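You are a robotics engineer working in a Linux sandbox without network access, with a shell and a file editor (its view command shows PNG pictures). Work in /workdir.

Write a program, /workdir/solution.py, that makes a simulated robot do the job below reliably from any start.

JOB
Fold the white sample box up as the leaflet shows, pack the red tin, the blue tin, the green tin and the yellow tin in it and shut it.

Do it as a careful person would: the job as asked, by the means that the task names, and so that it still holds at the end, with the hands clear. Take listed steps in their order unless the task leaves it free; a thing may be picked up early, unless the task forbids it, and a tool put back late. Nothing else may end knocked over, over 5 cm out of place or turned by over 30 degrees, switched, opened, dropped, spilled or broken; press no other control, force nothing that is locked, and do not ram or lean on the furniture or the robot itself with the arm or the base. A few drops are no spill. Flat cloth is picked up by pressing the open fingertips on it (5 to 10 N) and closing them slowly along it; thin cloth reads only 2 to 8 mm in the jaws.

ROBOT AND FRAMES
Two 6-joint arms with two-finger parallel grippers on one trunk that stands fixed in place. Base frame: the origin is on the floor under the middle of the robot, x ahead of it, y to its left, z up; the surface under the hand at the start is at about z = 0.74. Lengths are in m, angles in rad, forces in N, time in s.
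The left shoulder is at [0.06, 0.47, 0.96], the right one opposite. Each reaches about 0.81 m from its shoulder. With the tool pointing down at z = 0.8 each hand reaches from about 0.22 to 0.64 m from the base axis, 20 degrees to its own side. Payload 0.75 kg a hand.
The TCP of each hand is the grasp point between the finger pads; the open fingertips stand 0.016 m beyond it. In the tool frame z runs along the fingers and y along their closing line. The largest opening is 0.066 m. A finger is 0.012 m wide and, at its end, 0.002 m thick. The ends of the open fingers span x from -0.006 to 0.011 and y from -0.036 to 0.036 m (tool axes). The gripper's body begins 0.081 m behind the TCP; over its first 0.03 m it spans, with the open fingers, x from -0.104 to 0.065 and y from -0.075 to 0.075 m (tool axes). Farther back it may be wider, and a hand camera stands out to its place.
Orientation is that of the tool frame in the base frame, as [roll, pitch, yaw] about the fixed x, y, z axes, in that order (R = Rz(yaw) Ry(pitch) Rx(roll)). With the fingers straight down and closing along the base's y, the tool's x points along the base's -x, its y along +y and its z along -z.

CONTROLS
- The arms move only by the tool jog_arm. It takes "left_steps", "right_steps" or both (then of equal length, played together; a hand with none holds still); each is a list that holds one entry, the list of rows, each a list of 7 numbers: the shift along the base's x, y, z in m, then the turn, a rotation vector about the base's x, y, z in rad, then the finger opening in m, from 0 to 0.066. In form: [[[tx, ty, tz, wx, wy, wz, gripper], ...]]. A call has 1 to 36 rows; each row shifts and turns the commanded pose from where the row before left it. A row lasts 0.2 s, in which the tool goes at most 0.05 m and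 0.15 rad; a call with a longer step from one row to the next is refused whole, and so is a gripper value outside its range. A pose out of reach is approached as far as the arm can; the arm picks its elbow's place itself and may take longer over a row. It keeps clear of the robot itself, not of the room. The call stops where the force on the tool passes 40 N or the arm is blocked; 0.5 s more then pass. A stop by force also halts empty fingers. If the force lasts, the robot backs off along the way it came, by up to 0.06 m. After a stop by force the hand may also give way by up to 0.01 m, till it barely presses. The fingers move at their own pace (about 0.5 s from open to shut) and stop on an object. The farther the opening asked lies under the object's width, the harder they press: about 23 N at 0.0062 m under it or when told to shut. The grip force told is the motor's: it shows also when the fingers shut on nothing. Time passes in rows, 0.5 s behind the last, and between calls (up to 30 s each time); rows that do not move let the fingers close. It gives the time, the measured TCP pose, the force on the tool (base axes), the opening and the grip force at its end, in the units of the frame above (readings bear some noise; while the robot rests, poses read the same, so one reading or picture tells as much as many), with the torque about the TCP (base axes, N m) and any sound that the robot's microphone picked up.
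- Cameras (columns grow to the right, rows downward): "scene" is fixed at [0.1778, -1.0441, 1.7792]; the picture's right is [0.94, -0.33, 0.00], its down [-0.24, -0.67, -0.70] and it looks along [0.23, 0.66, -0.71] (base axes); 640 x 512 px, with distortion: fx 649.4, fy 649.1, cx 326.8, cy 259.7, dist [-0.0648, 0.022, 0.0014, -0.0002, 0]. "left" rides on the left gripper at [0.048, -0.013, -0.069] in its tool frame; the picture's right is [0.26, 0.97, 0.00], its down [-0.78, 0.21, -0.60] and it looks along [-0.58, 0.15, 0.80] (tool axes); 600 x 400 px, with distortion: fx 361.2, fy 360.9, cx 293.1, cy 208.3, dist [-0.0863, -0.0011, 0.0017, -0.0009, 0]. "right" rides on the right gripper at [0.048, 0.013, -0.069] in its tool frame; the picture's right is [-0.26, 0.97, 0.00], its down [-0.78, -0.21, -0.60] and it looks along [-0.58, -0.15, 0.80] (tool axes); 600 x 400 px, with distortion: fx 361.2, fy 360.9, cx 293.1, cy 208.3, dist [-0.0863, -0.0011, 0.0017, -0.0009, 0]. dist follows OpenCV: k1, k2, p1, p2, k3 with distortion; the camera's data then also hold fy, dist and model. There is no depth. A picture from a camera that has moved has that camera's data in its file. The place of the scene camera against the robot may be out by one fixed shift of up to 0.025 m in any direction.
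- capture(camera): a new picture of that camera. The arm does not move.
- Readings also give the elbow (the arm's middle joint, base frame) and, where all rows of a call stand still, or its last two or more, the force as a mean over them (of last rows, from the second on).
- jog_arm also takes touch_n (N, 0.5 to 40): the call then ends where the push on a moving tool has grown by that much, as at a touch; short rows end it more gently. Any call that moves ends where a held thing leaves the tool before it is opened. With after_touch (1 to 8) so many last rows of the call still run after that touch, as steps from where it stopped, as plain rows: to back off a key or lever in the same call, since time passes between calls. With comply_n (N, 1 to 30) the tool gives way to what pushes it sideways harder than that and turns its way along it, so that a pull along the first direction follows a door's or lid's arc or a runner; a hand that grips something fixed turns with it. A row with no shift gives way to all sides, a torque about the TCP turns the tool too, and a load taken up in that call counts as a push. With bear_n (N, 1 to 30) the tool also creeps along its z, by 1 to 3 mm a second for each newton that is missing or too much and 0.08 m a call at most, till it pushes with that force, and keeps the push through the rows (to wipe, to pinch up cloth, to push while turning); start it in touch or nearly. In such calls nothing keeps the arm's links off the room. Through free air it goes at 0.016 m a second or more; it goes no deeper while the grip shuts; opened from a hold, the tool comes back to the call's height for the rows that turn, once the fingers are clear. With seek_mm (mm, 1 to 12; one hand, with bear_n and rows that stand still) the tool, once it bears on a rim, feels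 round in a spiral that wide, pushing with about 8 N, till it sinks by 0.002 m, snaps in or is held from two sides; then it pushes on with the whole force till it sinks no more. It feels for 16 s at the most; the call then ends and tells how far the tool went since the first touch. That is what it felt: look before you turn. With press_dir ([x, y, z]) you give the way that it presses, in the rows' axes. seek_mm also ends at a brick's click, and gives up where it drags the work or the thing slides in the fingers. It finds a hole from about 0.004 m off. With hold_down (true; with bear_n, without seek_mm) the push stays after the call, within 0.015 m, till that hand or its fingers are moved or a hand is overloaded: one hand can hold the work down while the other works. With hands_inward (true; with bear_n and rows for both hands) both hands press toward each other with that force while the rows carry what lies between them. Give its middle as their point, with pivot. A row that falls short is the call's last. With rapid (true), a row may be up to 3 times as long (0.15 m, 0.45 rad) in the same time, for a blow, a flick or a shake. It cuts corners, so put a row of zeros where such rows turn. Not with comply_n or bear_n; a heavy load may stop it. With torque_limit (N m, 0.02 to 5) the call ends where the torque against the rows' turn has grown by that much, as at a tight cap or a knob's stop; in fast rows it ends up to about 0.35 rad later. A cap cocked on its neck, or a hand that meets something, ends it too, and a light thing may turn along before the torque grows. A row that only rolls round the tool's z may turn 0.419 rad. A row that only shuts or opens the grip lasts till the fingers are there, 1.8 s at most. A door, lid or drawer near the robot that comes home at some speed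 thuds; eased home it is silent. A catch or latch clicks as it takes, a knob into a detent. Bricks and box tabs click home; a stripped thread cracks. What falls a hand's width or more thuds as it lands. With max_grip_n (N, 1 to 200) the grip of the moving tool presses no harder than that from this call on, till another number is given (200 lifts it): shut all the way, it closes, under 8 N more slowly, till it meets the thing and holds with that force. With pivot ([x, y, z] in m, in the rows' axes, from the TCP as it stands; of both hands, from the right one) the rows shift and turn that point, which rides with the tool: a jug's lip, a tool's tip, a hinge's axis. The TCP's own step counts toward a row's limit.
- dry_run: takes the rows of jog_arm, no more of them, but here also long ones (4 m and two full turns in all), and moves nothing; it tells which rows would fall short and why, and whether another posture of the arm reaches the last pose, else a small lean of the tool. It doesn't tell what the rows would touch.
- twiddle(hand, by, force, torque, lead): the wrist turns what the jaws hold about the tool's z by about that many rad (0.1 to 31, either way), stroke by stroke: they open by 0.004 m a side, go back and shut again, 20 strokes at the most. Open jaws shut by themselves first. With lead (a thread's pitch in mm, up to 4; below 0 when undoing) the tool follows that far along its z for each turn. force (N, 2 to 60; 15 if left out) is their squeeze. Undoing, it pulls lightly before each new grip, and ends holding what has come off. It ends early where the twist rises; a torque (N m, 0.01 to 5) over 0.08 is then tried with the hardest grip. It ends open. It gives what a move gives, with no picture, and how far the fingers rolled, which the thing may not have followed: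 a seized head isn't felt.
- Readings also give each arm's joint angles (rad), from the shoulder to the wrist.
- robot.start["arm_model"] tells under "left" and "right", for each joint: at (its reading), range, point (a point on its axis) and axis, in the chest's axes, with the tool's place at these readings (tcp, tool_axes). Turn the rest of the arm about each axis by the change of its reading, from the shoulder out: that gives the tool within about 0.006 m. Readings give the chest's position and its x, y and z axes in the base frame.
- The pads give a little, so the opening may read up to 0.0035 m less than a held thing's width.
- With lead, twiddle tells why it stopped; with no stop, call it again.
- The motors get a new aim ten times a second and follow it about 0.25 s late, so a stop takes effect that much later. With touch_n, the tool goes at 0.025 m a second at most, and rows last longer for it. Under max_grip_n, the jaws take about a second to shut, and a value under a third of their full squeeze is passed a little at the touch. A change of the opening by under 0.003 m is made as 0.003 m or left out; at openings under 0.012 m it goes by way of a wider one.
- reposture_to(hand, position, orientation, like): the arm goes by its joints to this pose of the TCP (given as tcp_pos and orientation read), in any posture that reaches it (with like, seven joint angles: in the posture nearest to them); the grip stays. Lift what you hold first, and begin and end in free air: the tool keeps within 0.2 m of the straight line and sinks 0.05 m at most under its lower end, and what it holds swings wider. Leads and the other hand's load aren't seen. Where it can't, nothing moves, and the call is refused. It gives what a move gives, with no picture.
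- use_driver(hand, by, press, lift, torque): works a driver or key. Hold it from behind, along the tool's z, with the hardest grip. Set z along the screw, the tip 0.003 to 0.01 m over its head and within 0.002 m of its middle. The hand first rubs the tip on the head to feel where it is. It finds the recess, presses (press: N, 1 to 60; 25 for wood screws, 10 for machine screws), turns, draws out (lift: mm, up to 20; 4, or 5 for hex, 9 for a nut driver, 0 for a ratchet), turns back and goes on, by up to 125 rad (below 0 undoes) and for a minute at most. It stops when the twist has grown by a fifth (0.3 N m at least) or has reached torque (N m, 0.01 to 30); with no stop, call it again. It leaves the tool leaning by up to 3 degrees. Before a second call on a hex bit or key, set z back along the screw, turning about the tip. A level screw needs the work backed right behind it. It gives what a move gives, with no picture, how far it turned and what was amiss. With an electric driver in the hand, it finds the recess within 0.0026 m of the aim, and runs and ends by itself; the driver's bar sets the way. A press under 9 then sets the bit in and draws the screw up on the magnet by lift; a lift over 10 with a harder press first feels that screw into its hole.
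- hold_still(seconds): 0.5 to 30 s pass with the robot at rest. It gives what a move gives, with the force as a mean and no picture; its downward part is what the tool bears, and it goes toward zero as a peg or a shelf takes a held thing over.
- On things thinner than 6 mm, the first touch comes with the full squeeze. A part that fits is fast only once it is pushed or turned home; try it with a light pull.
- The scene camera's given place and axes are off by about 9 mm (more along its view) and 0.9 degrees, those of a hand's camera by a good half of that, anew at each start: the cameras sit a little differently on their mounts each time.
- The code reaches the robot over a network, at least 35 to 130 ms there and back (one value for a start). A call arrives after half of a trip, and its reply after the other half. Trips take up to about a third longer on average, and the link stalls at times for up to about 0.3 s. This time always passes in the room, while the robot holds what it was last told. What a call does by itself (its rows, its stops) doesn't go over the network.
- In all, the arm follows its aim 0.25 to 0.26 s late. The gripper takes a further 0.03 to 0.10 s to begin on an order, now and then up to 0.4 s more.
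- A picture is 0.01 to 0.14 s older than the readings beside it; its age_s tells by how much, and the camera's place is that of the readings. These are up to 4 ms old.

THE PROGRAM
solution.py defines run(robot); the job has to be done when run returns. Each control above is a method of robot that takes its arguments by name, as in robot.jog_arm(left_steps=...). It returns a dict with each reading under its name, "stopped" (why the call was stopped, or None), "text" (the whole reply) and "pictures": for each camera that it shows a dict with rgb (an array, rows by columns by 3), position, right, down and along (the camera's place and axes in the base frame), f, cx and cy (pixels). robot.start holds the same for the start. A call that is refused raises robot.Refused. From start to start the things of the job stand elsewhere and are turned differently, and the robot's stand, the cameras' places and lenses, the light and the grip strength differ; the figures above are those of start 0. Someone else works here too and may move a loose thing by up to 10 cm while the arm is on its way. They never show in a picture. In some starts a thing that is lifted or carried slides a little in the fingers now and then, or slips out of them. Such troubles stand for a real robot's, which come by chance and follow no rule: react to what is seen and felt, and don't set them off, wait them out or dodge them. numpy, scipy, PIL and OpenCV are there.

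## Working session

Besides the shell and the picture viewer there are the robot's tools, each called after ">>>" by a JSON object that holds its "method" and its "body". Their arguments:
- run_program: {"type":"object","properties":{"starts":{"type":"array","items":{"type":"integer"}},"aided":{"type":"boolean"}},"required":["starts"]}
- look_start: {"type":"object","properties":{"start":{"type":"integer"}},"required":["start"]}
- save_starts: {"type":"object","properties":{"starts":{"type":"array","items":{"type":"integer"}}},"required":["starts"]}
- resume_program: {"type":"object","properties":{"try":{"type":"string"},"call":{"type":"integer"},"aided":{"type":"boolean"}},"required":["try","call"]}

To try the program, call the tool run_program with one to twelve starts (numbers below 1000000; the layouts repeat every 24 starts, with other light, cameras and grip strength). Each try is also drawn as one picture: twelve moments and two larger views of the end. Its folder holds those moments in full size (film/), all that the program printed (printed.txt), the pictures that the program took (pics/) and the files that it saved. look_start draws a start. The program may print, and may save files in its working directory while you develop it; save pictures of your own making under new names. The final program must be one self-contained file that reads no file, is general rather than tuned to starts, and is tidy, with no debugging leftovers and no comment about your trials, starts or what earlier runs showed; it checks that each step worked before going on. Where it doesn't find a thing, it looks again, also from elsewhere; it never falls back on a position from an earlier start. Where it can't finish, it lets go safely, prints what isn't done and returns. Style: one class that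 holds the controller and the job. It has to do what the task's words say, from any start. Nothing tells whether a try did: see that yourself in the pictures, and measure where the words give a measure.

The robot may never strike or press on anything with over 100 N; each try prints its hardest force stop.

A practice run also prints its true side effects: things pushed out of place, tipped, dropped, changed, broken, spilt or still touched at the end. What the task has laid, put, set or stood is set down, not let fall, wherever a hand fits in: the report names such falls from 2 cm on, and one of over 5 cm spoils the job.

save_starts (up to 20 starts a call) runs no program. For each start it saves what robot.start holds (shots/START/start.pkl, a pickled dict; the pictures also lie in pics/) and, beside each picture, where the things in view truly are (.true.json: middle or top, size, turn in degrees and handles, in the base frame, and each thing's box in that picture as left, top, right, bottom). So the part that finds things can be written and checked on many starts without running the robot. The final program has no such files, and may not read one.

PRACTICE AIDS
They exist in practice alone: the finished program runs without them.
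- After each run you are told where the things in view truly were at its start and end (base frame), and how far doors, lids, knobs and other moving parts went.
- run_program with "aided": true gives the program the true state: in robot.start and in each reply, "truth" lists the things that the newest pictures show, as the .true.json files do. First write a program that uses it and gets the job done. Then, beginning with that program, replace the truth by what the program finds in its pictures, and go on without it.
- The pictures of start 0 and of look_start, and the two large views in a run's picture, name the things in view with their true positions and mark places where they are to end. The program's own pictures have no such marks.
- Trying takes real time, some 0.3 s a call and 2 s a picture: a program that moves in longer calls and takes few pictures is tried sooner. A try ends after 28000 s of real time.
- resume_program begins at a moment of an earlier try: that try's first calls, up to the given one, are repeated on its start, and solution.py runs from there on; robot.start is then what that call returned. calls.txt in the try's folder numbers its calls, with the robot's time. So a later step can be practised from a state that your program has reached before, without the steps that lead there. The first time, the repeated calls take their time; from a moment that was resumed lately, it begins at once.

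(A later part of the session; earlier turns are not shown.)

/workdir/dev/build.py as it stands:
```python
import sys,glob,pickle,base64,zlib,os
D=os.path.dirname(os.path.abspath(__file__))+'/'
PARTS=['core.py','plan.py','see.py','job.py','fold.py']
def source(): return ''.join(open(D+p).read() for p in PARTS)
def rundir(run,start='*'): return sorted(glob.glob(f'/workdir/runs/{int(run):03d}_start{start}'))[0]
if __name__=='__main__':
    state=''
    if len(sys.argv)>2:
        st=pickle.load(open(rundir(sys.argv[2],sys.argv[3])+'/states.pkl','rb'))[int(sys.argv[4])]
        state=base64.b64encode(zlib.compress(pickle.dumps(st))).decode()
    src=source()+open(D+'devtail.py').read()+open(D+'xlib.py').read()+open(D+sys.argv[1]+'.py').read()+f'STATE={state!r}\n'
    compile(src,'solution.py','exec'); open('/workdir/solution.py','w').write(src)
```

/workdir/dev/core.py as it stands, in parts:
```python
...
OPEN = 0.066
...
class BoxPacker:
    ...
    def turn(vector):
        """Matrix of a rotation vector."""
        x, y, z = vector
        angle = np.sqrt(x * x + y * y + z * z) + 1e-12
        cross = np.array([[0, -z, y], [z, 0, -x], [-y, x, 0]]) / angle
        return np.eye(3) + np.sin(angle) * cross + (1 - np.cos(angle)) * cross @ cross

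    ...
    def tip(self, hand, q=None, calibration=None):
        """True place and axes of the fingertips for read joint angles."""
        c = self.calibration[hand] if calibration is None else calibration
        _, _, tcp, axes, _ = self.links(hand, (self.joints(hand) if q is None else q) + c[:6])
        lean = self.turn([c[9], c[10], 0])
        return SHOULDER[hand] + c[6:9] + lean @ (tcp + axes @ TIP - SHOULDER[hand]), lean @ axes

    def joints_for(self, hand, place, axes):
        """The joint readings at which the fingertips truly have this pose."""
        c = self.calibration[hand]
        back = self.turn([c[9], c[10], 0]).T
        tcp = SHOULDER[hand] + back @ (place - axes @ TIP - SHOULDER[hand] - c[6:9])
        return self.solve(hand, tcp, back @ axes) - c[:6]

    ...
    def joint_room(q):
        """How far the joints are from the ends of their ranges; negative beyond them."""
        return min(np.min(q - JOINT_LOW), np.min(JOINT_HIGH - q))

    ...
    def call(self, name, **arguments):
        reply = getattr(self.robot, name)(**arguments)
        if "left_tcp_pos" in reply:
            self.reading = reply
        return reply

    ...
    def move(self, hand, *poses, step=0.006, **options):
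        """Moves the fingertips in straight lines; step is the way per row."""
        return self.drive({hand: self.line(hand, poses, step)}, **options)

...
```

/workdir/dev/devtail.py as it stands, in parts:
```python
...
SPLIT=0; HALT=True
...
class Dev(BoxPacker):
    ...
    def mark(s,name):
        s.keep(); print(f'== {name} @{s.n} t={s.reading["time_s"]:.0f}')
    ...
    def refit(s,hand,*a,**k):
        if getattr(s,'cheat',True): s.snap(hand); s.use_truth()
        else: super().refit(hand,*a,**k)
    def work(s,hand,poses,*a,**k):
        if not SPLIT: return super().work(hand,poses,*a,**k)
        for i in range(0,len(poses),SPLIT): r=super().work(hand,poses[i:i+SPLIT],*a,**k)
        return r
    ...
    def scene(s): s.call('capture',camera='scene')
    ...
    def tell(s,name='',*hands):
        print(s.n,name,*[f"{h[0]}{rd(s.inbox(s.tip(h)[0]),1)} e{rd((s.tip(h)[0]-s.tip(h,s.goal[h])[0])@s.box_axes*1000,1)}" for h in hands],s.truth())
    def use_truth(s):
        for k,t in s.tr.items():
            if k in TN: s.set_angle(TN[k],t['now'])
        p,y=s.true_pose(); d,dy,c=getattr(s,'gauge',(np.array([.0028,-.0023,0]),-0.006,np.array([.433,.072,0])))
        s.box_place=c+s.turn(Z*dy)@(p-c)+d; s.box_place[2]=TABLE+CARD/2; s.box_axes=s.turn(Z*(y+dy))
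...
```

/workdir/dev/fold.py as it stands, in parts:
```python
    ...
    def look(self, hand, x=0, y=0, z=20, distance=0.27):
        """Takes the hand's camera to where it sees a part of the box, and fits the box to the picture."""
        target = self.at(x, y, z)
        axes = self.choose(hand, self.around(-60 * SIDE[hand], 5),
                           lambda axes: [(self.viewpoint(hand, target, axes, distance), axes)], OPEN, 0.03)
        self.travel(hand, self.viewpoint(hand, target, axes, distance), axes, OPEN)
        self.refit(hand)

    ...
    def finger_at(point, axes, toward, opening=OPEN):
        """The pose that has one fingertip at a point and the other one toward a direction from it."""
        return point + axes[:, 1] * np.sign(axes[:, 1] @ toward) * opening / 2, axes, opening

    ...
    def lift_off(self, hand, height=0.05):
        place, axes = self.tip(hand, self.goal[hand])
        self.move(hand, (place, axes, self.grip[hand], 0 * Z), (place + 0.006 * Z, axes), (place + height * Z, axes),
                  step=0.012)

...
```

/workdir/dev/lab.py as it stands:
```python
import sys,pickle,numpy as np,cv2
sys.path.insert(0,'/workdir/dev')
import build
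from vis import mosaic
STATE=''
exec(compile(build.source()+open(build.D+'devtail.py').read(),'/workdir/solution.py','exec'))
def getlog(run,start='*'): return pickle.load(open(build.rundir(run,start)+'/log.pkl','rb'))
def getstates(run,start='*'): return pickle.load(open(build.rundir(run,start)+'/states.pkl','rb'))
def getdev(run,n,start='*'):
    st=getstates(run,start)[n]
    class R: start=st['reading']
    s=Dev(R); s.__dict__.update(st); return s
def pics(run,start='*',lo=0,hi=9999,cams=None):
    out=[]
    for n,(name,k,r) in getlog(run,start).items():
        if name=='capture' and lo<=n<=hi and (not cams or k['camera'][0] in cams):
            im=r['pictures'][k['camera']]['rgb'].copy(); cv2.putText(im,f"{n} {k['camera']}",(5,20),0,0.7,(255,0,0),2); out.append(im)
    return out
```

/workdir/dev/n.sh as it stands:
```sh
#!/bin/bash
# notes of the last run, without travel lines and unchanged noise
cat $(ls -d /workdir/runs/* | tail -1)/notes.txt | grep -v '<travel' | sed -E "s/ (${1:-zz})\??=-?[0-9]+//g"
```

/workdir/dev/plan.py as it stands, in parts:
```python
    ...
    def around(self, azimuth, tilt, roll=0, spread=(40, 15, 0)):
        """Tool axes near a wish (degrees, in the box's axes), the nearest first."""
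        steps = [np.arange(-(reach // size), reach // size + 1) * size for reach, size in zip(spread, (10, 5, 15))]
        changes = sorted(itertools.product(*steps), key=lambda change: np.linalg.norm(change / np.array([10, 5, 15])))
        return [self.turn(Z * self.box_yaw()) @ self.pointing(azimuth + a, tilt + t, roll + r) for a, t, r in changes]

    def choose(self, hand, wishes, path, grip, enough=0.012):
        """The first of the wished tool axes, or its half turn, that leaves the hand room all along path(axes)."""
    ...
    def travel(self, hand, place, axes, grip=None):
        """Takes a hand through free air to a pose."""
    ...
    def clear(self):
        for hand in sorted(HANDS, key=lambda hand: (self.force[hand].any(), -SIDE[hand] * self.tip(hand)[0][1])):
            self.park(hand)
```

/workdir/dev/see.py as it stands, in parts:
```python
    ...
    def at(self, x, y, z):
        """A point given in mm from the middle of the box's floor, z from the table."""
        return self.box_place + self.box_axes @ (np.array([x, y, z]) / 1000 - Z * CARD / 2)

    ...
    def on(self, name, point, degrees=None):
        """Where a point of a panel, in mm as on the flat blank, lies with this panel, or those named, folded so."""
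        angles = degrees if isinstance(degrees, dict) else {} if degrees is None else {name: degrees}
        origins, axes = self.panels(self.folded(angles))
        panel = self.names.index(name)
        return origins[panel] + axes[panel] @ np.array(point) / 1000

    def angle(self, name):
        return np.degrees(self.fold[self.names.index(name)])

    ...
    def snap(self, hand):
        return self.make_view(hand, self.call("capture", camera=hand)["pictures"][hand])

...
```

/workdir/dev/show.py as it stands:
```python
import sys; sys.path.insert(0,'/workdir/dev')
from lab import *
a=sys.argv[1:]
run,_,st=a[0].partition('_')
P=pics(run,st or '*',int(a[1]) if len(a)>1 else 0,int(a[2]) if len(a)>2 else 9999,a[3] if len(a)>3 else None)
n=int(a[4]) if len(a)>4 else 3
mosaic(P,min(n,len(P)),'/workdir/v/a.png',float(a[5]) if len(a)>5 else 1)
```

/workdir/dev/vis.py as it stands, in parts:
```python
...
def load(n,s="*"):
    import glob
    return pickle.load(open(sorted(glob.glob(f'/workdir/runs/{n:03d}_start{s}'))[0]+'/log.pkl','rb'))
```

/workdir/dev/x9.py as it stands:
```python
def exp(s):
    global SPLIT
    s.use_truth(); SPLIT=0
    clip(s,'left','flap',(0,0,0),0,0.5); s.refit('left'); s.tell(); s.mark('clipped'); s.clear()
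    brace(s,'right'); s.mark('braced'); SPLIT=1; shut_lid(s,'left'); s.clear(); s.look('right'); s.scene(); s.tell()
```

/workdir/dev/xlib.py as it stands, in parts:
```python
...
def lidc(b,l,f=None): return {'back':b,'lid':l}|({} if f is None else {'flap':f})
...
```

>>> {"method": "resume_program", "body": {"try": "043_start7", "call": 344, "aided": true}}

```text
start 7: the program ran to its end; ended at 915 s after 39 calls; force stops 0; side effects: none; picture: runs/044_start7/film.png
truly, at the start (base frame, m): white sample box middle [0.433, 0.072, 0.741], turned 1.0 degrees; red tin middle [0.402, -0.24, 0.754], turned -100.0 degrees; white sample box inside top [0.433, 0.074, 0.743], turned 1.0 degrees; blue tin middle [0.479, -0.237, 0.754], turned -91.0 degrees; green tin middle [0.557, -0.234, 0.754], turned -82.0 degrees; yellow tin middle [0.635, -0.231, 0.754], turned -73.0 degrees; white sample box left side middle [0.321, 0.07, 0.741], turned to 0.0 degrees (shut 90.0, open 0.0); tin carrier middle [0.518, -0.235, 0.743], turned -88.0 degrees; green cloth middle [0.51, -0.414, 0.758], its own corners [[0.488, -0.306, 0.741], [0.493, -0.423, 0.745], [0.501, -0.579, 0.741], [0.6, -0.346, 0.741]], 38% lying open; white sample box left front ear middle [0.324, -0.032, 0.741], turned to -0.0 degrees (shut 90.0, open 0.0); white sample box left back ear middle [0.32, 0.17, 0.741], turned to 0.0 degrees (shut 90.0, open 0.0); white sample box front wall middle [0.435, -0.029, 0.741], turned to -0.0 degrees (shut 90.0, open 0.0); white sample box wall top middle [0.436, -0.052, 0.741], turned to -0.0 degrees (shut 90.0, open 0.0); white sample box back wall middle [0.43, 0.174, 0.741], turned to -0.0 degrees (shut 90.0, open 0.0); white sample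 box inner wall middle [0.436, -0.074, 0.741], turned to -0.0 degrees (shut 90.0, open 0.0); white sample box right side middle [0.544, 0.075, 0.741], turned to 0.0 degrees (shut 90.0, open 0.0)
truly, at the end (base frame, m): white sample box middle [0.404, -0.006, 0.741], turned 1.0 degrees; red tin middle [0.402, -0.24, 0.754], turned -100.0 degrees; white sample box inside top [0.404, -0.004, 0.743], turned 1.0 degrees; blue tin middle [0.479, -0.237, 0.754], turned -91.0 degrees; green tin middle [0.557, -0.234, 0.754], turned -82.0 degrees; yellow tin middle [0.635, -0.231, 0.754], turned -73.0 degrees; white sample box lid flap middle [0.403, 0.068, 0.929], turned to 64.3 degrees (shut 90.0, open 0.0); white sample box left lid wing middle [0.319, 0.076, 0.849], turned to 102.2 degrees (shut 90.0, open 0.0); white sample box wall top middle [0.405, -0.084, 0.781], turned to 82.5 degrees (shut 90.0, open 0.0); white sample box lid middle [0.403, 0.092, 0.848], turned to 45.2 degrees (shut 90.0, open 0.0); white sample box left side middle [0.313, -0.007, 0.761], turned to 89.6 degrees (shut 90.0, open 0.0); white sample box inner wall middle [0.405, -0.08, 0.762], turned to 96.3 degrees (shut 90.0, open 0.0); white sample box front wall middle [0.405, -0.088, 0.761], turned to 89.3 degrees (shut 90.0, open 0.0); white sample box right lid wing middle [0.488, 0.078, 0.849], turned to 97.9 degrees (shut 90.0, open 0.0); white sample box left back ear middle [0.334, 0.073, 0.761], turned to 86.2 degrees (shut 90.0, open 0.0); white sample box right side middle [0.496, -0.004, 0.761], turned to 90.0 degrees (shut 90.0, open 0.0)
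truly, parts that move: white sample box left side turns from 90 (shut) to 0 (open) degrees: 0 at the start, 0 to 89.7 on the way, 89.6 at the end; white sample box left front ear turns from 90 (shut) to 0 (open) degrees: -0 at the start, -0 to -0 on the way, -0 at the end; white sample box left back ear turns from 90 (shut) to 0 (open) degrees: 0 at the start, 0 to 104 on the way, 86.2 at the end; white sample box front wall turns from 90 (shut) to 0 (open) degrees: -0 at the start, -0 to 90.7 on the way, 89.3 at the end; white sample box wall top turns from 90 (shut) to 0 (open) degrees: -0 at the start, -0 to 82.5 on the way, 82.5 at the end; white sample box back wall turns from 90 (shut) to 0 (open) degrees: -0 at the start, -0 to 91.4 on the way, 51.3 at the end; white sample box inner wall turns from 90 (shut) to 0 (open) degrees: -0 at the start, -0 to 96.3 on the way, 96.3 at the end; white sample box right side turns from 90 (shut) to 0 (open) degrees: 0 at the start, 0 to 90.1 on the way, 90 at the end
resume differs 0.0005000000000000004
350  box [404, 9, 741] y0 t0 sL=90 feL?=90 beL=84 front=89 rim=82 back=35 inner?=96 sR=90 wL=102 flap=68 lid=30 wR=98 beR?=85 feR?=90
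== clipped @350 t=855
== braced @356 t=873
383  box [404, -6, 741] y1 t0 sL=90 feL?=90 beL=86 front=89 rim=82 back?=51 inner=96 sR=90 wL=102 flap=64 lid=45 wR=98 beR?=85 feR?=90
== end @383 t=915
```

```bash
cd /workdir && dev/n.sh 'sL|sR|feL|feR|front|rim|inner|beL|beR' | cut -c1-180
```

```text
347: l[1, 132, 158] e[1, -1, 5] g8 F12 r[-1, 13, 4] e[0, 6, 2] g0 F24 box [404, 9, 741] y0 t0 back=14 wL?=102 flap=128 lid=71 wR=98 <work
348: box [404, 9, 741] y0 t0 back=14 wL?=102 flap=129 lid=71 wR=98 <clip
349: l[0, 233, 159] e[0, 0, 1] g38 F10 box [404, 9, 741] y0 t0 back=35 wL?=102 flap=68 lid=30 wR=98 <clip
352: r[-3, 8, 71] e[-2, 1, -1] g0 F9 box [403, 8, 741] y0 t0 back=35 wL=102 flap=68 lid=30 wR=98 <lift_off
355: r[0, -102, 26] e[0, 0, 2] g0 F14 box [403, 8, 741] y0 t0 back=35 wL?=102 flap=68 lid=30 wR=98 <come_down
356: r[0, -88, 24] e[0, -1, 0] g0 F14 box [403, 10, 741] y0 t0 back=35 wL?=102 flap=68 lid=30 wR=98 <brace
358: l[0, 146, 119] e[0, 0, 1] g66 F11 r[0, -86, 25] e[0, 1, 1] g0 F8 box [403, 11, 741] y0 t0 back=47 wL=102 flap=68 lid=38 wR=98 <work
359: l[-1, 124, 53] e[-1, 0, 2] g66 F12 r[1, -85, 25] e[1, 2, 1] g0 F8 box [403, 12, 741] y0 t0 back=55 wL=102 flap=68 lid=41 wR=98 <work
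360: l[1, 104, 46] e[1, 1, 2] g66 F12 r[1, -85, 25] e[1, 2, 1] g0 F7 box [403, 12, 741] y0 t0 back=66 wL=102 flap=68 lid=46 wR=98 <work
361: l[-2, 82, 52] e[-2, -2, 2] g66 F13 r[1, -85, 24] e[1, 2, 0] g0 F7 box [402, 13, 746] y1 t3 back=79 wL=102 flap=68 lid=48 wR=98 <work
362: l[-1, 69, 49] e[-1, -1, -1] g66 F10 r[0, -86, 24] e[0, 1, 0] g0 F11 box [402, 12, 744] y1 t2 back=87 wL=102 flap=68 lid=50 wR=98 <work
363: l[-1, 61, 43] e[-1, 4, -5] g66 F12 r[3, -87, 25] e[3, 0, 1] g0 F10 box [403, 10, 743] y1 t1 back=91 wL=102 flap=68 lid=62 wR=98 <work
364: l[0, 57, 38] e[0, 4, -7] g66 F17 r[3, -87, 24] e[3, 0, 0] g0 F10 box [403, 10, 743] y1 t1 back=91 wL=102 flap=68 lid=74 wR=98 <work
365: l[1, 55, 40] e[1, 2, -2] g66 F20 r[3, -87, 24] e[3, 0, 0] g0 F11 box [404, 10, 745] y0 t2 back=91 wL=102 flap=70 lid=79 wR=98 <work
366: l[1, 54, 39] e[1, 1, 0] g66 F20 r[3, -87, 24] e[3, 0, 0] g0 F9 box [404, 9, 742] y1 t0 back=91 wL=102 flap=70 lid=80 wR=98 <work
367: l[1, 53, 40] e[1, 0, 2] g66 F23 r[3, -87, 24] e[3, 0, 0] g0 F10 box [404, 9, 741] y1 t0 back=91 wL=102 flap=70 lid=80 wR=98 <work
368: l[3, 52, 41] e[3, -1, 5] g65 F24 r[4, -88, 24] e[4, -1, 0] g0 F9 box [405, 9, 741] y0 t0 back=91 wL=102 flap=69 lid=80 wR=98 <work
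369: l[3, 52, 42] e[3, -1, 7] g64 F25 r[4, -88, 24] e[4, -1, 0] g0 F9 box [405, 9, 741] y0 t0 back=91 wL=102 flap=69 lid=80 wR=98 <work
370: l[3, 52, 43] e[3, -1, 9] g64 F28 r[4, -88, 24] e[4, -1, 0] g0 F9 box [405, 9, 741] y0 t0 back=91 wL=102 flap=69 lid=80 wR=98 <work
371: l[3, 52, 43] e[3, -2, 9] g64 F30 r[4, -88, 23] e[4, -1, -1] g0 F10 box [405, 8, 741] y0 t0 back=91 wL=102 flap=69 lid=80 wR=98 <work
372: box [406, 8, 741] y0 t0 back=91 wL=102 flap=69 lid=80 wR=98 <shut_lid
376: l[4, 51, 43] e[4, -2, 9] g65 F18 r[5, -89, 22] e[5, -2, -2] g0 F6 box [406, 8, 741] y0 t0 back=91 wL=102 flap=69 lid=80 wR=98 <work
377: l[0, 61, 47] e[0, -2, 3] g66 F17 box [403, 13, 741] y0 t0 back=86 wL=102 flap=64 lid=81 wR=98 <shut_lid
378: l[1, 64, 93] e[1, 1, -1] g66 F7 box [403, 11, 742] y0 t0 back=76 wL=102 flap=64 lid=61 wR=98 <lift_off
```

```bash
cd /workdir; python3 - <<'E'
open('dev/x9.py','w').write('''def exp(s):
    global SPLIT
    s.use_truth(); SPLIT=1; hand='left'
    def pose(A,b,l,d=55,off=0,push=0,down=0):
        tilt=min(180-b-l+14,np.interp(b+l,[80,125],[50,62])); B=s.turn(s.box_axes[:,0]*np.radians(-tilt))@A
        return *s.finger_at(s.on('lid',(0,120.5+d,-1.5-off),lidc(b,l)),B,s.box_axes[:,1]),-push*s.box_axes[:,1]-down*Z
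    b,l=s.angle('back'),s.angle('lid')
    def path(A): return [pose(A,b,l,130,35),pose(A,b,85-b,120),pose(A,b,100-b),pose(A,b,120-b),pose(A,60,68,55,0,2),pose(A,75,62,56,0,2,0),pose(A,88,60,58,0,2,0),pose(A,90,68,60,0,2,0),pose(A,90,74,60,0,2,0),pose(A,90,78,60,0,1,0)]
    A=s.choose(hand,s.around(0,0,0,(0,10,0)),lambda A:path(A)[:1],OPEN)
    A=max((A,A*[-1,-1,1]),key=lambda A:min(s.joint_room(s.joints_for(hand,*p[:2])) for p in path(A))); P=path(A)
    s.travel(hand,*P[0][:3]); s.work(hand,P[1:],0.006); s.use_truth()
    B=s.tip('right',s.goal['right'])[1]
    s.move('right',(s.at(0,-96,26),B),(s.at(0,-96,52),B)); s.snap('right'); s.use_truth()
    for y,z,f in((-85,52,0),(-76,51,2),(-69,50,3)): s.move('right',(s.at(0,y,z),B,0,f*Y))
    s.snap('right'); s.mark('tucked')
    s.work(hand,[pose(A,90,a,60,0,2,f) for a,f in((80,3),(83,5))]); s.snap('right')
    s.move('right',(s.at(0,-76,50),B,0,0*Y),(s.at(0,-96,50),B),(s.at(0,-96,26),B),(s.at(0,-87,24),B))
    s.work(hand,[pose(A,90,a,60,0,4,f) for a,f in((85,4),(87,4),(89,5),(90,8),(90,12))]); s.call('hold_still',seconds=4); s.mark('shut')
    p=pose(A,90,90,60); s.work(hand,[p]); s.move(hand,(p[0]+[0,0.004,0.012],p[1])); s.lift_off(hand)
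    s.clear(); s.look('right'); s.scene(); s.call('hold_still',seconds=20); s.tell()
''')
E
python3 dev/build.py x9 44 7 356 && python3 dev/fake.py 2>&1 | grep -e why -e Unf -e '!!' -e Error -e ==
```

```text
== tucked @372 t=22
== shut @382 t=31
```

>>> {"method": "resume_program", "body": {"try": "044_start7", "call": 356, "aided": true}}

```text
start 7: the program ran to its end; ended at 944 s after 35 calls; force stops 0; side effects: none; picture: runs/045_start7/film.png
truly, at the start (base frame, m): white sample box middle [0.433, 0.072, 0.741], turned 1.0 degrees; red tin middle [0.402, -0.24, 0.754], turned -100.0 degrees; white sample box inside top [0.433, 0.074, 0.743], turned 1.0 degrees; blue tin middle [0.479, -0.237, 0.754], turned -91.0 degrees; green tin middle [0.557, -0.234, 0.754], turned -82.0 degrees; yellow tin middle [0.635, -0.231, 0.754], turned -73.0 degrees; white sample box left side middle [0.321, 0.07, 0.741], turned to 0.0 degrees (shut 90.0, open 0.0); tin carrier middle [0.518, -0.235, 0.743], turned -88.0 degrees; green cloth middle [0.51, -0.414, 0.758], its own corners [[0.488, -0.306, 0.741], [0.493, -0.423, 0.745], [0.501, -0.579, 0.741], [0.6, -0.346, 0.741]], 38% lying open; white sample box left front ear middle [0.324, -0.032, 0.741], turned to -0.0 degrees (shut 90.0, open 0.0); white sample box left back ear middle [0.32, 0.17, 0.741], turned to 0.0 degrees (shut 90.0, open 0.0); white sample box front wall middle [0.435, -0.029, 0.741], turned to -0.0 degrees (shut 90.0, open 0.0); white sample box wall top middle [0.436, -0.052, 0.741], turned to -0.0 degrees (shut 90.0, open 0.0); white sample box back wall middle [0.43, 0.174, 0.741], turned to -0.0 degrees (shut 90.0, open 0.0); white sample box inner wall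 middle [0.436, -0.074, 0.741], turned to -0.0 degrees (shut 90.0, open 0.0); white sample box right side middle [0.544, 0.075, 0.741], turned to 0.0 degrees (shut 90.0, open 0.0)
truly, at the end (base frame, m): white sample box middle [0.404, 0.012, 0.742], turned 1.0 degrees; red tin middle [0.402, -0.24, 0.754], turned -100.0 degrees; white sample box inside top [0.404, 0.013, 0.743], turned 1.0 degrees; blue tin middle [0.479, -0.237, 0.754], turned -91.0 degrees; green tin middle [0.557, -0.234, 0.754], turned -82.0 degrees; yellow tin middle [0.635, -0.231, 0.754], turned -73.0 degrees; white sample box wall top middle [0.405, -0.067, 0.781], turned to 82.5 degrees (shut 90.0, open 0.0); white sample box lid flap middle [0.405, -0.059, 0.766], turned to 86.2 degrees (shut 90.0, open 0.0); white sample box lid middle [0.404, 0.019, 0.781], turned to 93.0 degrees (shut 90.0, open 0.0); white sample box inner wall middle [0.405, -0.063, 0.762], turned to 96.4 degrees (shut 90.0, open 0.0); white sample box front wall middle [0.406, -0.07, 0.761], turned to 89.3 degrees (shut 90.0, open 0.0); white sample box left lid wing middle [0.32, 0.015, 0.766], turned to 102.1 degrees (shut 90.0, open 0.0); white sample box left side middle [0.313, 0.01, 0.761], turned to 89.6 degrees (shut 90.0, open 0.0); white sample box left back ear middle [0.334, 0.089, 0.761], turned to 89.2 degrees (shut 90.0, open 0.0); white sample box right lid wing middle [0.489, 0.017, 0.766], turned to 97.9 degrees (shut 90.0, open 0.0); white sample box back wall middle [0.403, 0.094, 0.761], turned to 86.8 degrees (shut 90.0, open 0.0)
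truly, parts that move: white sample box left side turns from 90 (shut) to 0 (open) degrees: 0 at the start, 0 to 89.7 on the way, 89.6 at the end; white sample box left front ear turns from 90 (shut) to 0 (open) degrees: -0 at the start, -0 to -0 on the way, -0 at the end; white sample box left back ear turns from 90 (shut) to 0 (open) degrees: 0 at the start, 0 to 90.1 on the way, 89.2 at the end; white sample box front wall turns from 90 (shut) to 0 (open) degrees: -0 at the start, -0 to 90.6 on the way, 89.3 at the end; white sample box wall top turns from 90 (shut) to 0 (open) degrees: -0 at the start, -0 to 82.5 on the way, 82.5 at the end; white sample box back wall turns from 90 (shut) to 0 (open) degrees: -0 at the start, -0 to 90.7 on the way, 86.8 at the end; white sample box inner wall turns from 90 (shut) to 0 (open) degrees: -0 at the start, -0 to 96.4 on the way, 96.4 at the end; white sample box right side turns from 90 (shut) to 0 (open) degrees: 0 at the start, 0 to 90 on the way, 90 at the end
== tucked @372 t=895
== shut @382 t=908
391  box [404, 12, 742] y1 t0 sL=90 feL?=90 beL=89 front=89 rim=82 back=87 inner=96 sR?=90 wL=102 flap=86 lid=93 wR=98 beR?=89 feR?=90
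== end @391 t=944
```

```bash
cd /workdir && dev/n.sh 'sL|sR|feL|feR|front|rim|inner|beL|beR|wL|wR' | cut -c1-180; python3 dev/show.py 45 356 420 lrs 3 0.8
```

```text
358: l[0, 146, 119] e[0, 0, 1] g66 F12 r[1, -87, 25] e[1, 1, 1] g0 F9 box [403, 11, 741] y0 t0 back=47 flap=68 lid=38 <work
359: l[-1, 124, 53] e[-1, -1, 2] g66 F12 r[1, -87, 25] e[1, 1, 1] g0 F9 box [403, 12, 741] y0 t0 back=55 flap?=68 lid=41 <work
360: l[0, 104, 45] e[0, 0, 2] g66 F12 r[1, -86, 25] e[1, 2, 1] g0 F8 box [403, 12, 741] y0 t0 back=66 flap?=68 lid=45 <work
361: l[-2, 83, 52] e[-2, -1, 2] g66 F12 r[1, -87, 25] e[1, 1, 1] g0 F7 box [402, 13, 746] y1 t3 back=78 flap?=68 lid=48 <work
362: l[0, 69, 53] e[0, 0, 2] g66 F9 r[1, -87, 25] e[1, 1, 1] g0 F7 box [403, 13, 745] y0 t2 back=85 flap=68 lid=51 <work
363: l[1, 61, 47] e[1, 3, -2] g66 F11 r[2, -87, 24] e[2, 1, 0] g0 F7 box [405, 11, 744] y0 t2 back=91 flap=68 lid=58 <work
364: l[2, 57, 44] e[2, 3, -1] g66 F16 r[2, -88, 24] e[2, 0, 0] g0 F7 box [406, 10, 744] y0 t2 back=91 flap=68 lid=70 <work
365: l[2, 55, 44] e[2, 2, 2] g66 F17 r[2, -88, 24] e[2, 0, 0] g0 F6 box [406, 11, 745] y0 t3 back=91 flap=68 lid=75 <work
366: l[2, 54, 42] e[2, 1, 2] g66 F17 r[2, -88, 24] e[2, 0, 0] g0 F6 box [406, 11, 744] y1 t2 back=91 flap=68 lid=78 <work
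367: r[-1, -96, 50] e[-1, 0, -2] g0 F16 box [405, 8, 741] y1 t0 back=90 flap=68 lid=75 <exp
369: r[1, -89, 50] e[1, -4, -2] g0 F17 box [405, 8, 741] y1 t0 back=90 flap=72 lid=74 <exp
370: r[3, -77, 52] e[3, -1, 1] g0 F17 box [405, 8, 741] y1 t0 back=90 flap=96 lid=74 <exp
371: r[1, -69, 51] e[1, 0, 1] g0 F15 box [405, 8, 741] y1 t0 back=90 flap=113 lid=74 <exp
373: l[0, 53, 41] e[0, 0, 2] g66 F21 r[1, -69, 49] e[1, 0, -1] g0 F10 box [406, 8, 741] y1 t0 back=90 flap=118 lid=77 <work
374: l[1, 53, 42] e[1, 0, 4] g66 F22 r[2, -70, 47] e[2, -1, -3] g0 F8 box [406, 8, 741] y1 t0 back=91 flap=118 lid=78 <work
376: r[1, -88, 25] e[1, -1, 1] g0 F16 box [405, 9, 741] y1 t0 back=90 flap=93 lid=85 <exp
377: l[-1, 53, 35] e[-2, 0, -1] g66 F18 r[2, -88, 24] e[2, -1, 0] g0 F12 box [404, 9, 741] y1 t0 back=91 flap=94 lid=86 <work
378: l[-1, 52, 34] e[-1, -1, -2] g66 F19 r[2, -88, 24] e[2, -1, 0] g0 F12 box [405, 9, 741] y1 t0 back=91 flap=92 lid=87 <work
379: l[-2, 53, 32] e[-2, -1, -2] g66 F17 r[2, -87, 24] e[2, 0, 0] g0 F12 box [404, 10, 741] y1 t0 back=91 flap=90 lid=90 <work
380: l[-2, 53, 31] e[-2, -1, -3] g66 F18 r[2, -87, 24] e[2, 0, 0] g0 F11 box [404, 10, 741] y1 t0 back=91 flap=89 lid=92 <work
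381: l[-2, 53, 31] e[-2, -1, -3] g66 F20 r[2, -87, 24] e[2, 0, 0] g0 F10 box [404, 10, 741] y1 t0 back=91 flap=89 lid=92 <work
382: box [404, 10, 741] y1 t0 back=91 flap=89 lid=92 <exp
383: l[-2, 53, 31] e[-2, 0, -3] g66 F3 r[2, -86, 24] e[2, 1, 0] g0 F9 box [404, 10, 741] y1 t0 back=91 flap=89 lid=92 <work
384: l[1, 58, 45] e[0, 0, -1] g66 F18 box [404, 11, 741] y1 t0 back=87 flap=86 lid=93 <exp
385: l[1, 58, 96] e[1, 1, 0] g66 F7 box [404, 11, 741] y1 t0 back=87 flap=86 lid=93 <lift_off
391: box [404, 12, 742] y1 t0 back=87 flap=86 lid=93 <exp
```

View /workdir/v/a.png

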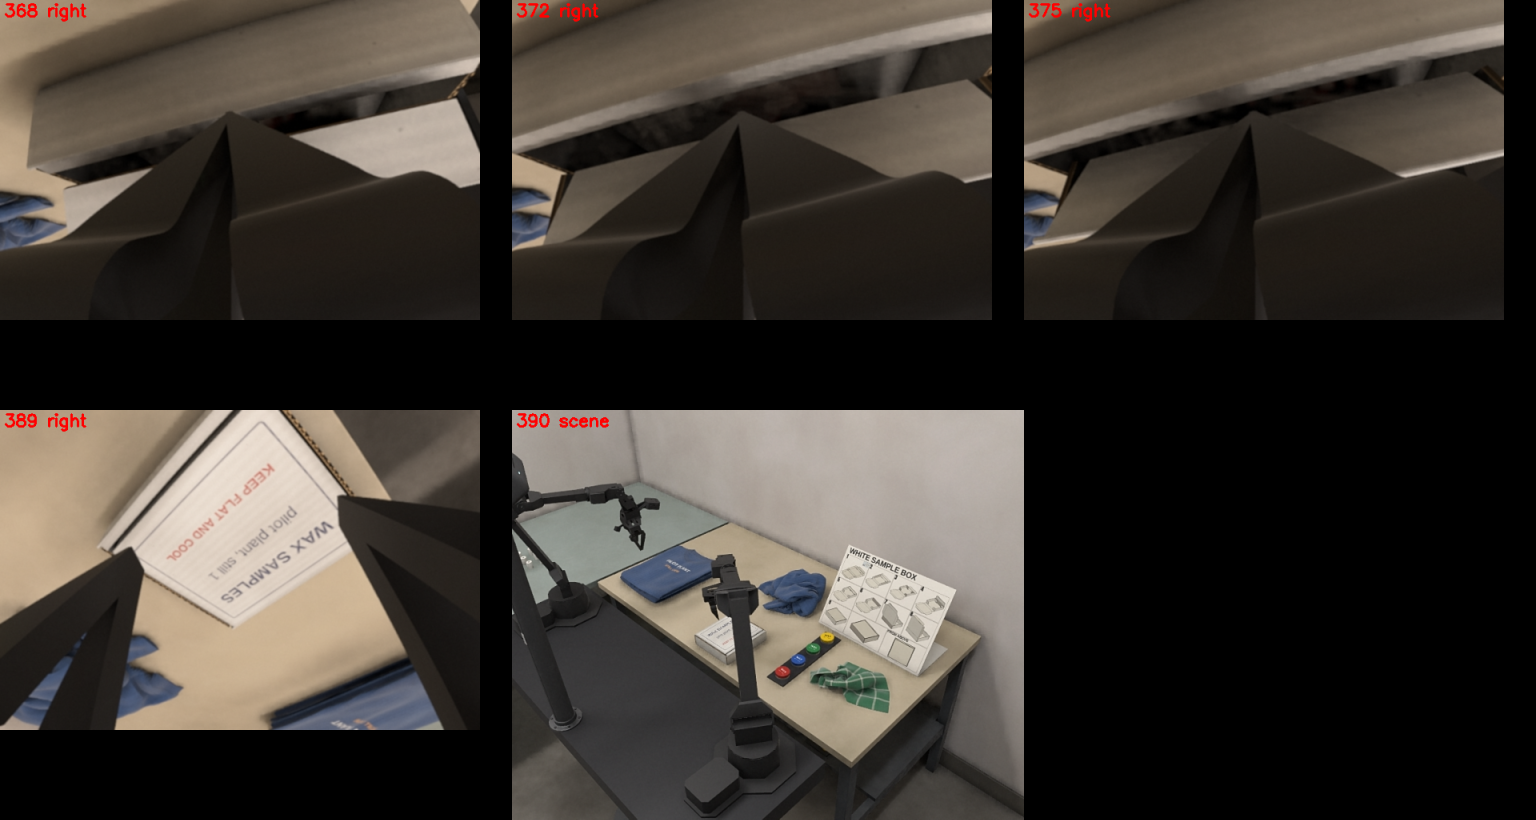

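```bash
cd /workdir && cp dev/x9.py dev/x10.py; python3 - <<'E'
import sys; sys.path.insert(0,'dev')
from lab import *
L=getlog(45)
for n in range(383,392):
    r=L[n][2]; print(n,r.get('time_s'),[(t['name'][17:],t['now']) for t in r.get('truth',[]) if t['name'][17:] in('lid','back wall','lid flap')])
E
```

```text
383 909.6 [('lid flap', 88.6), ('back wall', 90.6), ('lid', 91.9)]
384 910.8 [('lid flap', 86.2), ('back wall', 86.8), ('lid', 93.0)]
385 912.6 [('lid flap', 86.2), ('lid', 93.0), ('back wall', 86.8)]
386 916.6 [('lid', 93.0), ('back wall', 86.8), ('lid flap', 86.2)]
387 920.0 [('back wall', 86.8), ('lid flap', 86.2)]
388 923.3 [('lid flap', 86.2), ('lid', 93.0), ('back wall', 86.8)]
389 None [('lid flap', 86.2), ('lid', 93.0), ('back wall', 86.8)]
390 None [('lid flap', 86.2), ('lid', 93.0), ('back wall', 86.8)]
391 944.0 [('lid flap', 86.2), ('lid', 93.0), ('back wall', 86.8)]
```

```bash
cd /workdir
ls runs/028_start7 runs/037_start7; cat runs/028_start7/notes.txt | grep -v '<travel' | cut -c1-200 | head -50; cat runs/037_start7/notes.txt | cut -c1-200| head -30
```

```text
runs/028_start7:
calls.txt
film
film.png
log.pkl
notes.txt
pics
printed.txt
solution.py
states.pkl

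runs/037_start7:
calls.txt
film
film.png
log.pkl
notes.txt
pics
printed.txt
solution.py
states.pkl
109: r[101, -15, 30] e[1, 1, 2] g20 F8 box [401, 8, 741] y-3 t0 sL=82 sR=78 beR=-1 feR=-1 <come_down
110: l[2, 17, 6] e[4, -4, 4] g0 F22 r[82, -16, 32] e[-2, 0, -3] g20 F30 box [401, 8, 741] y-3 t0 sL=82 sR=92 beR=-1 feR=-1 <work
111: l[2, 17, 6] e[4, -4, 4] g0 F23 r[67, -16, 28] e[-2, 0, -3] g21 F28 box [401, 8, 741] y-3 t0 sL=82 sR=124 beR=-1 feR=-1 <work
112: l[2, 17, 6] e[4, -4, 4] g0 F23 r[62, -16, 26] e[0, -1, -1] g21 F27 box [401, 8, 741] y-3 t0 sL=82 sR=135 beR=-2 feR=-2 <work
113: l[2, 17, 6] e[4, -4, 4] g0 F24 r[61, -17, 25] e[3, -1, 2] g21 F26 box [401, 8, 741] y-3 t0 sL=82 sR=136 beR=-3 feR=-3 <work
114: l[2, 17, 6] e[4, -4, 4] g0 F24 r[60, -16, 24] e[4, 0, 4] g22 F17 box [401, 8, 741] y-3 t0 sL=82 sR=138 beR=-7 feR=-7 <work
115: l[2, 17, 6] e[4, -4, 4] g0 F23 r[59, -16, 22] e[4, 0, 6] g21 F23 box [401, 8, 741] y-3 t0 sL=82 sR=143 beR=-18 feR=-18 <work
116: box [401, 8, 741] y-3 t0 sL=82 sR=160 beR=-77 feR=-77 <crush
117: l[2, 17, 6] e[4, -4, 4] g0 F24 r[64, -16, 27] e[2, 0, 0] g20 F7 box [401, 8, 741] y-3 t0 sL=82 sR=130 beR=-42 feR=-42 <work
118: l[2, 17, 6] e[4, -4, 4] g0 F24 r[79, -17, 35] e[1, -1, 1] g20 F24 box [401, 8, 741] y-3 t0 sL=82 sR=98 beR=-42 feR=-42 <work
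119: l[2, 17, 6] e[4, -4, 4] g0 F22 r[93, -16, 32] e[0, 0, 0] g20 F26 box [401, 8, 741] y-3 t0 sL=82 sR=94 beR=-42 feR=-42 <work
120: l[2, 17, 6] e[4, -4, 4] g0 F22 r[100, -16, 30] e[0, 0, 2] g20 F27 box [401, 8, 741] y-3 t0 sL=82 sR=88 beR=-42 feR=-42 <work
121: r[100, -17, 76] e[0, -1, -3] g20 F8 box [401, 8, 741] y-3 t0 sL=82 sR=88 beR=-42 feR=-42 <lift_off
124: r[-99, -15, 30] e[1, 1, 2] g20 F7 box [401, 8, 741] y-3 t0 sL=82 sR=88 beR=-42 feR=-42 <come_down
125: l[2, 17, 6] e[4, -4, 4] g0 F22 r[-82, -17, 35] e[2, -1, 1] g20 F12 box [401, 8, 741] y-3 t0 sL=93 sR=88 beR=-42 feR=-42 <work
126: l[2, 17, 6] e[4, -4, 4] g0 F22 r[-67, -17, 31] e[1, -1, 0] g21 F18 box [401, 8, 741] y-3 t0 sL=121 sR=88 beR=-42 feR=-42 <work
127: l[2, 17, 6] e[4, -4, 4] g0 F24 r[-61, -17, 26] e[1, -1, 0] g21 F20 box [401, 8, 741] y-3 t0 sL=135 feL=-2 beL=-2 sR=88 beR=-42 feR=-42 <work
128: l[2, 17, 6] e[4, -4, 4] g0 F21 r[-58, -17, 24] e[0, -1, 1] g22 F30 box [401, 8, 741] y-3 t0 sL=142 feL=-12 beL=-12 sR=88 beR=-42 feR=-42 <work
129: l[2, 17, 6] e[4, -4, 4] g0 F22 r[-56, -17, 22] e[0, -1, 2] g22 F31 box [401, 8, 741] y-3 t0 sL=147 feL=-26 beL=-26 sR=88 beR=-42 feR=-42 <work
130: l[2, 17, 6] e[4, -4, 4] g0 F22 r[-54, -17, 16] e[1, -1, 0] g21 F28 box [401, 8, 741] y-3 t0 sL=160 feL=-71 beL=-71 sR=88 beR=-42 feR=-42 <work
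131: box [402, 8, 741] y-3 t0 sL=161 feL=-79 beL=-79 sR=88 beR=-42 feR=-42 <crush
132: l[2, 17, 6] e[4, -4, 4] g0 F22 r[-62, -16, 27] e[0, 0, 0] g20 F15 box [402, 8, 741] y-3 t0 sL=135 feL=-45 beL=-45 sR=88 beR=-42 feR=-42 <work
133: l[2, 17, 6] e[4, -4, 4] g0 F23 r[-77, -15, 33] e[1, 0, -1] g20 F17 box [402, 8, 741] y-3 t0 sL=102 feL=-45 beL=-45 sR=88 beR=-42 feR=-42 <work
134: l[2, 17, 6] e[4, -4, 4] g0 F22 r[-92, -15, 33] e[1, 0, 1] g20 F18 box [402, 8, 741] y-3 t0 sL=96 feL=-45 beL=-45 sR=88 beR=-42 feR=-42 <work
135: l[2, 17, 6] e[4, -4, 4] g0 F22 r[-99, -17, 28] e[1, -1, 0] g20 F6 box [402, 8, 741] y-3 t0 sL=90 feL=-45 beL=-45 sR=88 beR=-42 feR=-42 <work
136: r[-100, -17, 77] e[0, -1, -1] g20 F9 box [402, 8, 741] y-3 t0 sL=88 feL=-45 beL=-45 sR=88 beR=-42 feR=-42 <lift_off
236: r[1, -78, 10] e[2, 1, 3] g9 F14 box [404, 2, 741] y0 t0 sL=90 feL=90 beL=83 front=90 rim=72 inner=108 sR=90 beR=84 feR?=89 <exp
237: r[-1, -78, 3] e[0, 1, 0] g10 F13 box [404, 2, 741] y0 t0 sL=90 feL=90 beL=83 front=90 rim=82 inner=98 sR=90 beR=84 feR?=89 <exp
238: r[-1, -77, 2] e[0, 1, -1] g10 F20 box [404, 2, 741] y0 t0 sL=90 feL=90 beL=83 front=90 rim=82 inner=98 sR=90 beR=84 feR?=89 <exp
240: r[-2, -86, 4] e[-1, -7, -3] g40 F9 box [405, 2, 741] y0 t0 sL=90 feL=90 beL=83 front=89 rim=82 inner=97 sR=90 beR=84 feR?=89 <exp
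241: r[0, -81, 56] e[1, -2, -1] g40 F9 box [405, 2, 741] y0 t0 sL=90 feL=90 beL=83 front=89 rim=82 inner=97 sR=90 beR=84 feR?=89 <lift_off
242: r[0, -76, 57] e[0, 1, 2] g0 F7 box [405, 2, 741] y0 t0 sL=90 feL=90 beL=83 front=89 rim=82 inner=97 sR=90 beR=84 feR?=89 <travel
243: r[0, -75, 44] e[0, 1, 1] g0 F7 box [405, 2, 741] y0 t0 sL=90 feL=90 beL=83 front=89 rim=82 inner=97 sR=90 beR=84 feR?=89 <come_down
244: r[0, -76, 42] e[0, 1, -1] g0 F18 box [405, 2, 741] y0 t0 sL=90 feL=90 beL=83 front=89 rim=82 inner=96 sR=90 beR=84 feR?=89 <exp
246: r[-1, -77, 92] e[-1, 0, -1] g0 F8 box [405, 2, 741] y0 t0 sL=90 feL=90 beL=83 front=89 rim=82 inner=96 sR=90 beR=84 feR?=89 <lift_off
247: r[-59, -123, 170] e[0, 2, -1] g66 F18 box [405, 2, 741] y0 t0 sL=90 feL=90 beL=83 front=89 rim=82 inner=96 sR=90 beR=84 feR?=89 <travel
249: r[-76, -380, 279] e[1, 0, -1] g66 F13 box [405, 2, 741] y0 t0 sL=90 feL=90 beL=83 front=89 rim=82 inner=96 sR=90 beR=84 feR?=89 <travel
250: l[-4, 49, 71] e[-2, -1, -1] g0 F8 box [403, 3, 741] y0 t0 sL=90 feL=90 beL=83 front=89 rim=82 inner=96 sR=90 beR=84 feR?=89 <lift_off
251: l[-77, 380, 278] e[0, 1, -2] g66 F12 box [403, 3, 741] y0 t0 sL?=90 feL?=90 beL=83 front?=89 rim=82 inner?=96 sR?=90 beR?=84 feR?=89 <travel
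```

```bash
cd /workdir && cat > /tmp/q.py <<'E'
import json,glob,numpy as np
for s in range(24):
    T={}
    for f in glob.glob(f'shots/{s}/pics/*.true.json'):
        for t in json.load(open(f))['things']: T[t['name']]=t
    tins=np.array([T[k]['centre'][:2] for k in T if k.endswith(' tin')]); k=np.polyfit(*tins.T,1)
    b=T['white sample box']
    print(s,'box',b['centre'][:2],b['yaw'],'tin y@.40 %.3f'%np.polyval(k,.4),[(k,T[k].get('corners',T[k].get('centre'))) for k in T if not any(w in k for w in('white','tin','green','leaf'))])
E
python3 /tmp/q.py; cat dev/vis.py
```

```text
0 box [0.427, 0.019] 24.0 tin y@.40 -0.238 []
1 box [0.413, -0.017] 22.0 tin y@.40 -0.265 []
2 box [0.471, -0.059] -4.0 tin y@.40 -0.264 []
3 box [0.464, 0.0] -12.0 tin y@.40 -0.243 []
4 box [0.351, 0.042] -1.0 tin y@.40 -0.240 []
5 box [0.45, 0.019] 19.0 tin y@.40 -0.245 []
6 box [0.435, 0.025] 12.0 tin y@.40 -0.240 []
7 box [0.433, 0.072] 1.0 tin y@.40 -0.240 []
8 box [0.403, -0.034] 12.0 tin y@.40 -0.268 []
9 box [0.477, 0.01] -22.0 tin y@.40 -0.239 []
10 box [0.436, -0.008] 18.0 tin y@.40 -0.291 []
11 box [0.433, 0.001] -27.0 tin y@.40 -0.262 []
12 box [0.365, -0.014] -7.0 tin y@.40 -0.271 []
13 box [0.487, -0.006] -3.0 tin y@.40 -0.241 []
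14 box [0.395, 0.016] 19.0 tin y@.40 -0.222 []
15 box [0.465, -0.024] -5.0 tin y@.40 -0.251 []
16 box [0.406, 0.062] -45.0 tin y@.40 -0.252 []
17 box [0.428, 0.016] -15.0 tin y@.40 -0.213 []
18 box [0.467, 0.011] 6.0 tin y@.40 -0.288 []
19 box [0.467, 0.016] -5.0 tin y@.40 -0.217 []
20 box [0.436, -0.022] -23.0 tin y@.40 -0.255 []
21 box [0.393, -0.001] 13.0 tin y@.40 -0.247 []
22 box [0.439, 0.02] -29.0 tin y@.40 -0.253 []
23 box [0.377, -0.001] -21.0 tin y@.40 -0.258 []
from base import *
def proj(pic,P,cam=None):
    p,R=cam if cam is not None else campose(pic)
    X=(np.asarray(P)-p)@R; z=np.maximum(X[...,2],1e-4); x=X[...,0]/z; y=X[...,1]/z
    k1,k2,p1,p2,_=pic['dist']; r2=np.minimum(x*x+y*y,2.0); f=1+k1*r2+k2*r2*r2
    return np.stack([(x*f+2*p1*x*y+p2*(r2+2*x*x))*pic['f']+pic['cx'],(y*f+p1*(r2+2*y*y)+2*p2*x*y)*pic['fy']+pic['cy']],-1)
def campose(pic):
    R=np.c_[pic['right'],pic['down'],pic['along']]; u,_,v=np.linalg.svd(R)
    return np.array(pic['position']),u@v
def rays(pic,uv):
    K=np.array([[pic['f'],0,pic['cx']],[0,pic['fy'],pic['cy']],[0,0,1]])
    n=cv2.undistortPoints(np.array(uv,float).reshape(-1,1,2),K,np.array(pic['dist'],float)).reshape(-1,2)
    return np.c_[n,np.ones(len(n))]
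def rectify(pic,cam,c,yaw,z=0.743,res=0.0005):
    X,Y=np.meshgrid(np.arange(-0.16,0.16,res),np.arange(0.33,-0.2,-res))
    P=np.stack([X,Y,0*X],-1)@Rz(yaw).T+[c[0],c[1],z]
    uv=proj(pic,P,cam).astype(np.float32)
    return cv2.remap(pic['rgb'],uv[...,0],uv[...,1],cv2.INTER_CUBIC)
def mosaic(L,n,path,sc=1):
    L=[cv2.resize(np.ascontiguousarray(a),None,fx=sc,fy=sc,interpolation=cv2.INTER_AREA if sc<1 else cv2.INTER_CUBIC) for a in L]
    H=max(a.shape[0] for a in L);W=max(a.shape[1] for a in L)
    L=[np.pad(a,((0,H-a.shape[0]),(0,W-a.shape[1]),(0,0))) for a in L]
    while len(L)%n: L.append(L[0]*0)
    cv2.imwrite(path,np.vstack([np.hstack(L[i:i+n]) for i in range(0,len(L),n)])[:,:,::-1])
def load(n,s="*"):
    import glob
    return pickle.load(open(sorted(glob.glob(f'/workdir/runs/{n:03d}_start{s}'))[0]+'/log.pkl','rb'))
```

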